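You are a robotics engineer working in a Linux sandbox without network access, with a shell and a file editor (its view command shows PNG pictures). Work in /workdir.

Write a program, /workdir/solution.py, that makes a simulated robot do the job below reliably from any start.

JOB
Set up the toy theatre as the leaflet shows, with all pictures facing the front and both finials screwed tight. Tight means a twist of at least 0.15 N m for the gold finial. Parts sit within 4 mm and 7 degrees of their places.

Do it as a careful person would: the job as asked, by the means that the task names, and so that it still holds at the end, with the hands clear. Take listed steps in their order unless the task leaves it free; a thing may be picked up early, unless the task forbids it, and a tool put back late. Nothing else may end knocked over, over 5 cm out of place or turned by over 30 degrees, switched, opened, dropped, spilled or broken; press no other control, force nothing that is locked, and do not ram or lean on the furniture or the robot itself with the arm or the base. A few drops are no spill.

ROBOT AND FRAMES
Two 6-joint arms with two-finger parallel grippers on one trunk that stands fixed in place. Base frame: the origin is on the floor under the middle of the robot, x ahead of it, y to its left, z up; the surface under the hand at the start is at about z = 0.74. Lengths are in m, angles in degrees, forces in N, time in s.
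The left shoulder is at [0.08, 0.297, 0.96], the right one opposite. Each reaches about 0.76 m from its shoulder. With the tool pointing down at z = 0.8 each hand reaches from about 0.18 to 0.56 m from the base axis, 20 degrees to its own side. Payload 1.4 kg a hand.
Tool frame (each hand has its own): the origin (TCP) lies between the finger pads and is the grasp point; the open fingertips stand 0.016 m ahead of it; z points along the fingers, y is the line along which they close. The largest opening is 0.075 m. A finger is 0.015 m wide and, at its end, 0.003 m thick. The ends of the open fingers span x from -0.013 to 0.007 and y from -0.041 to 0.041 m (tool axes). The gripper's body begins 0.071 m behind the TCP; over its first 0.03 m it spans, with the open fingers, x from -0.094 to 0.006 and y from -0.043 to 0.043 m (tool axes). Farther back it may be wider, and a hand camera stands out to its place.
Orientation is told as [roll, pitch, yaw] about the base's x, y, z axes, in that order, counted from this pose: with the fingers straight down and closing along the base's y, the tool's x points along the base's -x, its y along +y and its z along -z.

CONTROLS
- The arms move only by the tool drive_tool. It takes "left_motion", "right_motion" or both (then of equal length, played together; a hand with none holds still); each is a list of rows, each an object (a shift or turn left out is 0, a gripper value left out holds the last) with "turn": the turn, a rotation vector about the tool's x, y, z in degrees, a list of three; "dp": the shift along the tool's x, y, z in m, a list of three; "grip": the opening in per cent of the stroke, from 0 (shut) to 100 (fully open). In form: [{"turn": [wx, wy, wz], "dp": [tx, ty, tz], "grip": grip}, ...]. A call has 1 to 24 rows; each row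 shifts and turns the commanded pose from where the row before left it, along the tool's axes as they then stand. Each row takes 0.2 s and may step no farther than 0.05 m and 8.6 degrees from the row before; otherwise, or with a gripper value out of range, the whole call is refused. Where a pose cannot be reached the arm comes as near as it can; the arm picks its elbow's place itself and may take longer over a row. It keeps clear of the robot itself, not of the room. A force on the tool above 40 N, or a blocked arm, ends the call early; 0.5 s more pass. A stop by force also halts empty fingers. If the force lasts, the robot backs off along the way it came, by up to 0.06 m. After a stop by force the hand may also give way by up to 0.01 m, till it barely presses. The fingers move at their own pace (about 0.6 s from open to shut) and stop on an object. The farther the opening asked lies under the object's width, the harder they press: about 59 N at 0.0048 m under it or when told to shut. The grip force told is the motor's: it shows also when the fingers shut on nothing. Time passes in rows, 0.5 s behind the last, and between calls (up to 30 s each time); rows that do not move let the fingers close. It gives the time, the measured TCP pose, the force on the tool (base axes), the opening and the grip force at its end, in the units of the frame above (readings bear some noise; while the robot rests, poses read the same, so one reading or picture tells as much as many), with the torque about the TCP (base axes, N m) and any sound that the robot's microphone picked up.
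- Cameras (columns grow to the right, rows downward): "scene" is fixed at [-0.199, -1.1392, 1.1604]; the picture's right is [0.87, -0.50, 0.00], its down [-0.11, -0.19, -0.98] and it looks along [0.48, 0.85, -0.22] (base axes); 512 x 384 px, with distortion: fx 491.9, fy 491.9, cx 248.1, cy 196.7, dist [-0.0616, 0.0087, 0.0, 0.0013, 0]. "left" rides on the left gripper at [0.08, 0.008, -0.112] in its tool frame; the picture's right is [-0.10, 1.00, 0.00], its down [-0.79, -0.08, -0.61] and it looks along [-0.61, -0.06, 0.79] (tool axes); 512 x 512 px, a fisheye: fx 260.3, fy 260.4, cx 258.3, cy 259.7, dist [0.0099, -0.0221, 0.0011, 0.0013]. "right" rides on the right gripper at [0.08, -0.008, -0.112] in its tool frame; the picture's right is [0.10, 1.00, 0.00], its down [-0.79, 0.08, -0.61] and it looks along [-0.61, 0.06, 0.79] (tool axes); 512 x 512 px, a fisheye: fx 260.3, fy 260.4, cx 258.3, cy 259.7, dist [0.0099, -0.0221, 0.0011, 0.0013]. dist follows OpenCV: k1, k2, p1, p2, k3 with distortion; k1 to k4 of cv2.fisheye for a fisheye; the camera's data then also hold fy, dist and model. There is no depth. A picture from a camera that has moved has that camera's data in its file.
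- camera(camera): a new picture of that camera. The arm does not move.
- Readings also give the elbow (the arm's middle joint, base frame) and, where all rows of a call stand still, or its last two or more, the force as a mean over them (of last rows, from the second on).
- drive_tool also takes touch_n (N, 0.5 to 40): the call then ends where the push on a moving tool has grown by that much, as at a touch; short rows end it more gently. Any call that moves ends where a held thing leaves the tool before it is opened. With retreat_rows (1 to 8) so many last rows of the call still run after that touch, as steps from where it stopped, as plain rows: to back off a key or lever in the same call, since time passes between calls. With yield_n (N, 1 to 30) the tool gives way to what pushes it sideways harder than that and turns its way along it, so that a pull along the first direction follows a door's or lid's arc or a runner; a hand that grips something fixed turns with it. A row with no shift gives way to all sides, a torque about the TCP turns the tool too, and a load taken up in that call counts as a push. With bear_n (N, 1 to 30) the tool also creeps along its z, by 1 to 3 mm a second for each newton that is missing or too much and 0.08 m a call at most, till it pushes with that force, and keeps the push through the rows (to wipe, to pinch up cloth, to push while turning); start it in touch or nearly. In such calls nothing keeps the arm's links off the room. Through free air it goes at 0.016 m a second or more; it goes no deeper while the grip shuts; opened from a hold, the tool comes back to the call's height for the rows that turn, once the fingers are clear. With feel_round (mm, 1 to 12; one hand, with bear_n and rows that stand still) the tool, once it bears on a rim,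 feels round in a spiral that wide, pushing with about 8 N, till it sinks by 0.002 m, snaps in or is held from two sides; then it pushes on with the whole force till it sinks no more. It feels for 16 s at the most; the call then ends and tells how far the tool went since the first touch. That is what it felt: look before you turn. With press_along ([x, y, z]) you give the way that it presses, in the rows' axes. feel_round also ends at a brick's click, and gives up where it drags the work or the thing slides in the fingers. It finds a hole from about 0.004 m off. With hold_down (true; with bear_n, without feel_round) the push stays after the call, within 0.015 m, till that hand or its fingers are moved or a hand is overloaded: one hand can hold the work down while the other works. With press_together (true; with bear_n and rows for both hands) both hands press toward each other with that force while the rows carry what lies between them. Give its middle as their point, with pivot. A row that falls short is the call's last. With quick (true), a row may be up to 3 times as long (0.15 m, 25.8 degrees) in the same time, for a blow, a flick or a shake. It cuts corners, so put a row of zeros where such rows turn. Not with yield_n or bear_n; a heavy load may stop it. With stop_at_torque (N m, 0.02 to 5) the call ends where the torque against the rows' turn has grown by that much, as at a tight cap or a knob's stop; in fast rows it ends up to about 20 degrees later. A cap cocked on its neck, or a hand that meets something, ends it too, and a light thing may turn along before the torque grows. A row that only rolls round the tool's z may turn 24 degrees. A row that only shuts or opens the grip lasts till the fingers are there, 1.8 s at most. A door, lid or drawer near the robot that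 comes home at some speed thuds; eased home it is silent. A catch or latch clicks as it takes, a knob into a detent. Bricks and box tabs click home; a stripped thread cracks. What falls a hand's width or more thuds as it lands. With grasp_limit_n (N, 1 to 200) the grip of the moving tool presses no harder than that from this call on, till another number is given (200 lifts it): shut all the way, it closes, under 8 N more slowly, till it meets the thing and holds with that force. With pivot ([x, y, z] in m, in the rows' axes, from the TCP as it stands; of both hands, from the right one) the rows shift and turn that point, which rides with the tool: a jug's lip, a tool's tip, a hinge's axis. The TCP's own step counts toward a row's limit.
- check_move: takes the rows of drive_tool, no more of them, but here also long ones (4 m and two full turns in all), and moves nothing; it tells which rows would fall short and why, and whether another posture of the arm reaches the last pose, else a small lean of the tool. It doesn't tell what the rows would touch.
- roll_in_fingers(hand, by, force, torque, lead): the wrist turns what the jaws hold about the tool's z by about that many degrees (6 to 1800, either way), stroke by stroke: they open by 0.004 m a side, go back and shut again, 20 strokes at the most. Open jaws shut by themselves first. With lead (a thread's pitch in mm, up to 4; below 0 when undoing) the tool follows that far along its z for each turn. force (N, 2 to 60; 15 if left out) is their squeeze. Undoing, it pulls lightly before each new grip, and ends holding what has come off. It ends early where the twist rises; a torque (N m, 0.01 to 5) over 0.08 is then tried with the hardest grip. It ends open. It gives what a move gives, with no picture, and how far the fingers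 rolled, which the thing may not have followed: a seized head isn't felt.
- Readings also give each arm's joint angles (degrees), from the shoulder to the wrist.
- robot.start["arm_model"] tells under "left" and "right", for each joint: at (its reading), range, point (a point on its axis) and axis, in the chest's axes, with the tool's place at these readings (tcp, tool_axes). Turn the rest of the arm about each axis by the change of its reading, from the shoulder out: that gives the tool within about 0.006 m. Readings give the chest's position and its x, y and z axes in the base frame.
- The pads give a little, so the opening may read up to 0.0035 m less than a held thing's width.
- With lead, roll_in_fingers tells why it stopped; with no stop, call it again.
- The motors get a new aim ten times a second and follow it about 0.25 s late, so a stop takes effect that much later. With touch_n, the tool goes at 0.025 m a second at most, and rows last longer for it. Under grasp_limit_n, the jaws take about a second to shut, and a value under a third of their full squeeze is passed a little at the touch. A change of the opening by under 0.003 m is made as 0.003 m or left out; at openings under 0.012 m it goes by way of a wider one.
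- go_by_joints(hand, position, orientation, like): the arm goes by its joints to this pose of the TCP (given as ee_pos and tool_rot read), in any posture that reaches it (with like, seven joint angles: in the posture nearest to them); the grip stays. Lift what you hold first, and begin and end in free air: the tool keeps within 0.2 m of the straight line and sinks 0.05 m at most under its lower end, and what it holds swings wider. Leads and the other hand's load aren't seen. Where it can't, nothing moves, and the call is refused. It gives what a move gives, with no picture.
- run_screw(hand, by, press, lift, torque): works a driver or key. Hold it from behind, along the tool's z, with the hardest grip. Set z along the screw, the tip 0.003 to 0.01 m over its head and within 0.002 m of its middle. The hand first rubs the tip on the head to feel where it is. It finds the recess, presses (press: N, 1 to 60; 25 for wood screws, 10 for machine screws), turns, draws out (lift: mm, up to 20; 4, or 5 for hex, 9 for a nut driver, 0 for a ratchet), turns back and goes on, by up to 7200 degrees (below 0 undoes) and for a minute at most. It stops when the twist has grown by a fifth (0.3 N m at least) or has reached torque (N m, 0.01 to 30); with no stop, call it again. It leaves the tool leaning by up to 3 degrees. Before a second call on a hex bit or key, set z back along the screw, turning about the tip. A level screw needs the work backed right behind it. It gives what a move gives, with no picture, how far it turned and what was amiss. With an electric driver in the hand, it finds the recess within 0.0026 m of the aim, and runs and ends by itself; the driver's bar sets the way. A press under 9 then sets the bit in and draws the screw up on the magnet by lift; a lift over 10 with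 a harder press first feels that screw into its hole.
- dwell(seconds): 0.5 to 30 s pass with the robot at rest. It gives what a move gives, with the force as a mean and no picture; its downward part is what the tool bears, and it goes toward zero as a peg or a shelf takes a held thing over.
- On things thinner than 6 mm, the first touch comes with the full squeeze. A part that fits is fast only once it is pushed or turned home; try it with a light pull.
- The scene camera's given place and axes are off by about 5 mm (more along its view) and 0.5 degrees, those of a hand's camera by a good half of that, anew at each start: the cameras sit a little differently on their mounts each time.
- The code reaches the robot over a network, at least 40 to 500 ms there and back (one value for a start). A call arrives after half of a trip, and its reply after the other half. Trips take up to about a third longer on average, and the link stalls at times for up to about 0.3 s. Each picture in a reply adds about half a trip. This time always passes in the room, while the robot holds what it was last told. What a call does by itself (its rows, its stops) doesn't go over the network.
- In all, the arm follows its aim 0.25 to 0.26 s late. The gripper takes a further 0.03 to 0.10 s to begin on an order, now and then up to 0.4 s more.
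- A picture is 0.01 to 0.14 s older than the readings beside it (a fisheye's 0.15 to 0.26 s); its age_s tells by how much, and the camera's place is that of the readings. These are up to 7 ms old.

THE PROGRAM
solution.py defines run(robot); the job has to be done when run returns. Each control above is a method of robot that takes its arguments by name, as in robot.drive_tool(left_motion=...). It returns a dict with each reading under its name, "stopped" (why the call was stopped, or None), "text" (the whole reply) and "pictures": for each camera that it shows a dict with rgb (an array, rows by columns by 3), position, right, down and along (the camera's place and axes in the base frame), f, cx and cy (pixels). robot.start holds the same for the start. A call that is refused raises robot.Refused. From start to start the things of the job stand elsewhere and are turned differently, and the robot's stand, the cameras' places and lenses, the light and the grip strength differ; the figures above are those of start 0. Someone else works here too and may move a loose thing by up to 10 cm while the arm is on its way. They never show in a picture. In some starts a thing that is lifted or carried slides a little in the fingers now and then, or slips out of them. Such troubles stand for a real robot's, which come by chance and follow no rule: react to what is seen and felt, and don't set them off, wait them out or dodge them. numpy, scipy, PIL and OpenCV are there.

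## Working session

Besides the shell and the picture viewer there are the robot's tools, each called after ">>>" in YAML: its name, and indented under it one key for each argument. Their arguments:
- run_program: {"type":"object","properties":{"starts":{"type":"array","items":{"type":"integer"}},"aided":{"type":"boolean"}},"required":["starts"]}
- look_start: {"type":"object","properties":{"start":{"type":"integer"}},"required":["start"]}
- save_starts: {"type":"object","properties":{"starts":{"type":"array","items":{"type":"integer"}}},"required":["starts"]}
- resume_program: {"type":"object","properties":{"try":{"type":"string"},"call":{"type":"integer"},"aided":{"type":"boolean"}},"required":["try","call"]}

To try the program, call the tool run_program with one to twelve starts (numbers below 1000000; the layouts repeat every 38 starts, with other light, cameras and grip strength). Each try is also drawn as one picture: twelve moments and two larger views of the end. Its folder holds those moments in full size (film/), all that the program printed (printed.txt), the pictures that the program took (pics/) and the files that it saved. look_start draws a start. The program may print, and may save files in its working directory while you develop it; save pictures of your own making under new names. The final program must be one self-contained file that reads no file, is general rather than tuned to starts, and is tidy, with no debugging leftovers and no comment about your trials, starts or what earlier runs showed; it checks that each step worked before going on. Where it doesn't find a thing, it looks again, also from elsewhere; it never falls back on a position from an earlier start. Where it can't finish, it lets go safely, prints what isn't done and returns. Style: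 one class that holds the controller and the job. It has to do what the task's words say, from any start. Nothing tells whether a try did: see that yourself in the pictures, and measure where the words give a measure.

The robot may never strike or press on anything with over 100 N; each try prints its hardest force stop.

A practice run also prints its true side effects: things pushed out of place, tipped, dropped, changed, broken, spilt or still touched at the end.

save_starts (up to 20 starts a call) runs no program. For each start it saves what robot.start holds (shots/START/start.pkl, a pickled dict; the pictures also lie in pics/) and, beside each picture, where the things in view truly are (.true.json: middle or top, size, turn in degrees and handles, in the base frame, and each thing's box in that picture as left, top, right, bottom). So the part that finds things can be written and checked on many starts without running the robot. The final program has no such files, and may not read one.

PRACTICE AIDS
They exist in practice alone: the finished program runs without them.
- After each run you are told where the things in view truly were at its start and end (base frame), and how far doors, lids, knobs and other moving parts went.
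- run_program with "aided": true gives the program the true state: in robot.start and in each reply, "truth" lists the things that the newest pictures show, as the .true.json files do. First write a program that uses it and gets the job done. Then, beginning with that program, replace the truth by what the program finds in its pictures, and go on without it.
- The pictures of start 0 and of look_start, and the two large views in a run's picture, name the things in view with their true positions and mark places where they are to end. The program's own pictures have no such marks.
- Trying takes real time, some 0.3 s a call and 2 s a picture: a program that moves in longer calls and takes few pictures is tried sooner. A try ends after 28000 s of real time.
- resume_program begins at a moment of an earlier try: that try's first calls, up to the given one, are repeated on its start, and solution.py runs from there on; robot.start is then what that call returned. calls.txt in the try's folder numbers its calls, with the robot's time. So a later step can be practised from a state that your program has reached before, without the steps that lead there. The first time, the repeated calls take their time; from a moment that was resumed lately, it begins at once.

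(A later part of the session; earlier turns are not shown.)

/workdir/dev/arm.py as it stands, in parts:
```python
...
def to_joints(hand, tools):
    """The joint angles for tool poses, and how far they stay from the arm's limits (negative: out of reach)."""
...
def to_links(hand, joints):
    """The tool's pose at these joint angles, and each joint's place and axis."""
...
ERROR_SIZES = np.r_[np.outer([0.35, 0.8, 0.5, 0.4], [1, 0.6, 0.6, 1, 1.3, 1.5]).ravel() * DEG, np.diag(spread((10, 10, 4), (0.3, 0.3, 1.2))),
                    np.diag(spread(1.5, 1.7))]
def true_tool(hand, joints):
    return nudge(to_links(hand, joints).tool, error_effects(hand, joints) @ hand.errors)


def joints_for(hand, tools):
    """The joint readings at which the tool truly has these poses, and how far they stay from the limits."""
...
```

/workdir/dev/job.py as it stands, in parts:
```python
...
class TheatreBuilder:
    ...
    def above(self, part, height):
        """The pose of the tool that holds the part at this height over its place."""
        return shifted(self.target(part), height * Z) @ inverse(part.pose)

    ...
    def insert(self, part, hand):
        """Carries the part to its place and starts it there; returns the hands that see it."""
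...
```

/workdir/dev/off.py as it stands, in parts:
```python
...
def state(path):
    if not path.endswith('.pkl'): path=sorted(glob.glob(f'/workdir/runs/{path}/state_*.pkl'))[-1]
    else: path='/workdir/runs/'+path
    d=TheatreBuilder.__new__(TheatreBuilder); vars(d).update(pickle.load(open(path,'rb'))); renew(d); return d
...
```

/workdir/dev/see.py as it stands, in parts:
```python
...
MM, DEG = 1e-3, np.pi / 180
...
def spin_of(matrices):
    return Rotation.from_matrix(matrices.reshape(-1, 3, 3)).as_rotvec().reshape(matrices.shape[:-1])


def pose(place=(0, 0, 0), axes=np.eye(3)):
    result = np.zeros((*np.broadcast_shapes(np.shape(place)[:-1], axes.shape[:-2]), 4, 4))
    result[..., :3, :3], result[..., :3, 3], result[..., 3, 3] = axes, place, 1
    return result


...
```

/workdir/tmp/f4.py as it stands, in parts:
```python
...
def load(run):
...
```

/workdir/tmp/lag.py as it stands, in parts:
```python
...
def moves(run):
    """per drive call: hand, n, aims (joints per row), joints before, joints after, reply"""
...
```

```bash
cd /workdir && cat > tmp/t3.py <<'E'
import sys; sys.path.insert(0,'/workdir/tmp')
from lag import *
M=moves(sys.argv[1])
for x in M:
    if x.hand==sys.argv[2] and int(sys.argv[3])<=x.n<=int(sys.argv[4]):
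        print(x.n,len(x.aims)-1,'J',x.after.round(0).astype(int),'cmd',x.aims[-1]-x.aims[0],'went',x.after-x.before,'lag',x.aims[-1]-x.after,'xyz',((x.A[-1]-x.read)[:3,3]*1e3).round(1))
E
python tmp/t3.py 031_start50 left 10 70
```

```text
10 9 J [ -8  21 118  38 -18 -83] cmd [ 26.59 -14.32  45.63 -15.01 -10.79 -40.94] went [ 26.89 -14.37  46.14 -15.79 -10.99 -41.45] lag [-0.07  0.19 -0.28  0.52 -0.15  0.18] xyz [-1.  -0.8 -0. ]
12 5 J [ -8  22 121  32 -17 -81] cmd [-0.59  1.54  4.18 -6.96  0.65  1.24] went [-0.51  1.61  3.63 -6.26  0.47  1.35] lag [-0.16  0.12  0.27 -0.18  0.02  0.08] xyz [-1.7 -0.6 -1.6]
14 5 J [ -9  26 121  29 -17 -81] cmd [-0.78  3.72  0.08 -2.85 -0.59  0.48] went [-0.84  3.57  0.3  -2.89 -0.33  0.42] lag [-0.11  0.27  0.05 -0.15 -0.24  0.14] xyz [-0.9 -1.2 -1.5]
16 3 J [ -9  25 122  28 -17 -81] cmd [-0.01 -1.37  0.74 -0.9  -0.01 -0.2 ] went [-0.21 -0.89  0.75 -0.96  0.06  0.14] lag [ 0.09 -0.21  0.03 -0.09 -0.31 -0.2 ] xyz [ 0.9 -0.5  1.1]
18 7 J [ -9  20 120  35 -17 -81] cmd [ 0.02 -4.83 -2.38  6.91 -0.   -0.04] went [ 0.04 -4.43 -2.09  6.63  0.09  0.02] lag [ 0.06 -0.43 -0.35  0.29 -0.32 -0.22] xyz [ 2.3 -1.   3.6]
20 12 J [-36  56  55  57 -14 -53] cmd [-27.35  36.98 -66.26  23.24   3.35  28.13] went [-27.09  35.62 -64.81  22.3    2.94  27.57] lag [-0.18  0.92 -1.73  1.16  0.09  0.33] xyz [-0.1 -1.9 -0.1]
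25 8 J [-37  59  55  54 -15 -53] cmd [-0.25  1.9   2.14 -4.43 -0.61  0.02] went [-0.26  2.57  0.03 -2.89 -0.29  0.23] lag [-0.12  0.23  0.43 -0.37 -0.15  0.14] xyz [-2.1 -0.5 -3.9]
28 6 J [-37  59  56  53 -15 -53] cmd [ 0.12  0.56  1.22 -1.85 -0.26 -0.62] went [ 0.05  0.58  0.86 -1.39 -0.29 -0.34] lag [-0.05  0.21  0.79 -0.82 -0.12 -0.13] xyz [-1.4  0.  -5.2]
31 6 J [-37  59  56  54 -15 -53] cmd [ 0.16 -1.74 -0.67  2.03  0.67  0.51] went [-0.04 -0.63 -0.1   1.46  0.35  0.22] lag [ 0.15 -0.89  0.22 -0.26  0.2   0.16] xyz [2.9 0.2 6.8]
32 7 J [-36  58  58  51 -15 -53] cmd [ 0.11  0.31  1.87 -2.75 -0.19 -0.37] went [ 0.16 -0.27  1.78 -2.76  0.03 -0.01] lag [ 0.11 -0.31  0.31 -0.25 -0.02 -0.21] xyz [1.  0.6 1.4]
35 5 J [-36  58  57  53 -15 -53] cmd [ 0.09 -0.54 -2.03  2.5  -0.31 -0.1 ] went [ 0.12 -0.62 -0.85  1.75 -0.21 -0.18] lag [ 0.09 -0.23 -0.87  0.49 -0.12 -0.12] xyz [ 2.7 -1.4  6. ]
36 12 J [-36  58  59  51 -15 -53] cmd [-0.    0.88  3.   -3.06  0.37  0.25] went [ 0.07  0.1   2.14 -2.22 -0.02 -0.07] lag [ 0.01  0.55 -0.01 -0.35  0.26  0.2 ] xyz [ 0.3  0.7 -4.6]
39 5 J [-36  58  57  53 -14 -53] cmd [-0.24  0.09 -3.06  3.07  0.25  0.17] went [-0.21  0.02 -1.97  1.95  0.38  0.1 ] lag [-0.02  0.63 -1.09  0.77  0.13  0.28] xyz [ 0.4 -0.2 -0.6]
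40 8 J [-36  58  58  51 -15 -53] cmd [ 0.26  0.03  2.9  -3.   -0.42 -0.18] went [ 0.13  0.38  1.09 -1.53 -0.09 -0.01] lag [ 0.12  0.28  0.72 -0.7  -0.2   0.1 ] xyz [-1.1  1.3 -5.5]
43 7 J [-36  58  56  54 -15 -53] cmd [-0.09 -0.91 -2.91  3.02 -0.27  0.24] went [ 0.08 -0.27 -2.52  2.74 -0.33  0.14] lag [-0.05 -0.36  0.33 -0.42 -0.14  0.2 ] xyz [ 0.2 -1.3  1.7]
46 8 J [-36  58  59  51 -15 -53] cmd [-0.16 -0.29  3.38 -3.1  -0.24 -0.37] went [-0.15 -0.12  3.06 -2.86 -0.31 -0.16] lag [-0.06 -0.52  0.65 -0.67 -0.07 -0.01] xyz [ 0.3 -1.1  1.7]
49 3 J [-37  58  56  53 -15 -53] cmd [-0.13  0.83 -3.19  2.88  0.86  0.4 ] went [-0.12  0.01 -2.45  2.03  0.43  0.31] lag [-0.07  0.3  -0.08  0.18  0.37  0.08] xyz [-0.7  1.1 -2.3]
50 9 J [-36  58  59  51 -15 -53] cmd [ 0.1   0.36  2.74 -2.93  0.02 -0.51] went [ 0.06  0.16  2.32 -2.46  0.22 -0.26] lag [-0.03  0.5   0.34 -0.29  0.17 -0.17] xyz [-1.3  1.3 -5.8]
53 6 J [-37  58  57  53 -15 -53] cmd [-0.02 -0.7  -2.71  2.96 -0.62  0.23] went [-0.03 -0.22 -1.38  1.92 -0.23 -0.05] lag [-0.02  0.01 -1.    0.75 -0.22  0.12] xyz [ 0.9 -1.7  4.4]
54 7 J [-36  58  59  51 -15 -53] cmd [ 0.12 -0.86  3.98 -3.53  0.23  0.14] went [ 0.11 -0.06  1.8  -1.7   0.1   0.07] lag [-0.01 -0.79  1.18 -1.08 -0.08  0.19] xyz [ 0.1 -0.6  1.7]
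57 4 J [-36  57  58  53 -15 -53] cmd [ 0.07  0.81 -3.83  3.39 -0.35  0.12] went [ 0.01 -0.24 -1.53  1.7  -0.32  0.21] lag [ 0.05  0.25 -1.12  0.62 -0.11  0.11] xyz [ 1.9 -1.3  2.9]
58 10 J [-37  57  60  50 -15 -53] cmd [-0.26  0.2   3.39 -3.29  0.56  0.05] went [-0.12  0.02  2.05 -2.45  0.4  -0.07] lag [-0.09  0.43  0.22 -0.23  0.05  0.23] xyz [-1.7  0.3 -4.7]
61 5 J [-36  58  56  54 -15 -53] cmd [ 0.19  0.52 -3.74  3.61 -0.66 -0.62] went [ 0.05  0.85 -3.61  3.29 -0.51 -0.19] lag [ 0.04  0.1   0.09  0.09 -0.1  -0.21] xyz [-0.6  0.7 -1.3]
64 4 J [-36  58  59  51 -15 -53] cmd [ 0.29 -1.06  3.27 -3.23 -0.33 -0.04] went [ 0.15 -0.38  2.56 -2.41 -0.21 -0.08] lag [ 0.18 -0.58  0.79 -0.73 -0.21 -0.17] xyz [1.2 0.5 1.6]
67 5 J [-36  58  57  53 -15 -53] cmd [ 0.   -0.06 -2.89  2.91  0.73  0.56] went [ 0.08 -0.23 -1.63  1.85  0.27  0.21] lag [ 0.1  -0.41 -0.46  0.33  0.25  0.18] xyz [2.4 0.2 5.6]
68 8 J [-36  57  60  50 -15 -53] cmd [-0.1  -0.65  4.21 -3.65  0.02 -0.2 ] went [-0.06 -0.61  3.37 -2.89 -0.03 -0.  ] lag [ 0.05 -0.45  0.39 -0.43  0.3  -0.02] xyz [1.6 0.5 2.2]
```

```bash
cd /workdir && cat > tmp/t4.py <<'E'
import sys; sys.path.insert(0,'/workdir/dev')
from off import *
np.set_printoptions(precision=2)
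d=state('031_start50/state_096.pkl'); h=d.left; p=d.parts[0]
G=d.above(p,0.017); j=joints_for(h,G)[0]
print(j/DEG,(true_tool(h,j)-G)[:3,3]*1e3)
print('errors',(h.errors/ERROR_SIZES).reshape(-1,6))
print('tool-read',(h.tool.pose-h.read)[:3,3]*1e3,spin_of(h.tool.pose[:3,:3]@h.read[:3,:3].T)/DEG)
print('FK-read',(to_links(h,h.joints).tool-h.read)[:3,3]*1e3, 'aim lag',(to_joints(h,h.aim)[0]-h.joints)/DEG)
L,C=pickle.load(open('/workdir/runs/031_start50/record.pkl','rb'))
r=[c for c in C if c[0]==94][0][3]; print(r['left_joint angles'],h.joints/DEG,r['chest position'],h.shoulder)
E
python tmp/t4.py
```

```text
[-36.46  57.46  58.06  52.45 -15.12 -53.14] [-0.01 -0.01  0.01]
errors [[ 0.34  0.26 -0.04  0.02  0.15 -0.17]
 [-0.72  0.22  0.09  1.14  1.9   0.27]
 [ 0.    0.21  0.16  0.19  0.03  0.  ]
 [ 0.    0.11  0.04  0.67  0.32  0.02]
 [ 0.04 -0.21  0.15  0.56 -0.34 -0.93]
 [-0.04  0.11 -0.04  0.12  0.34 -0.48]]
tool-read [-3.65  3.02 -2.95] [ 3.38  0.41 -0.15]
FK-read [ 0. -0.  0.] aim lag [-0.03  0.61  0.88 -0.19 -0.03  0.09]
[36.6, 57.3, 0.0, 59.8, 49.8, 75.4, -53.0] [-36.6   57.34  59.85  49.73 -14.59 -52.97] [0.0, 0.0001, 0.9602] [0.06 0.3  0.96]
```

```bash
cd /workdir && wc -l dev/*.py && ls runs | tail -8
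```

```text
   202 dev/arm.py
    98 dev/base.py
    23 dev/dbg.py
   147 dev/find.py
   111 dev/harness.py
   950 dev/job.py
   144 dev/kit.py
    50 dev/mfit.py
    32 dev/off.py
   119 dev/plan.py
    34 dev/quick.py
    19 dev/replay.py
   409 dev/see.py
     9 dev/truth.py
    50 dev/vis.py
  2397 total
027_start8
028_start8
029_start8
030_start8
031_start50
031_start67
031_start74
031_start75
```

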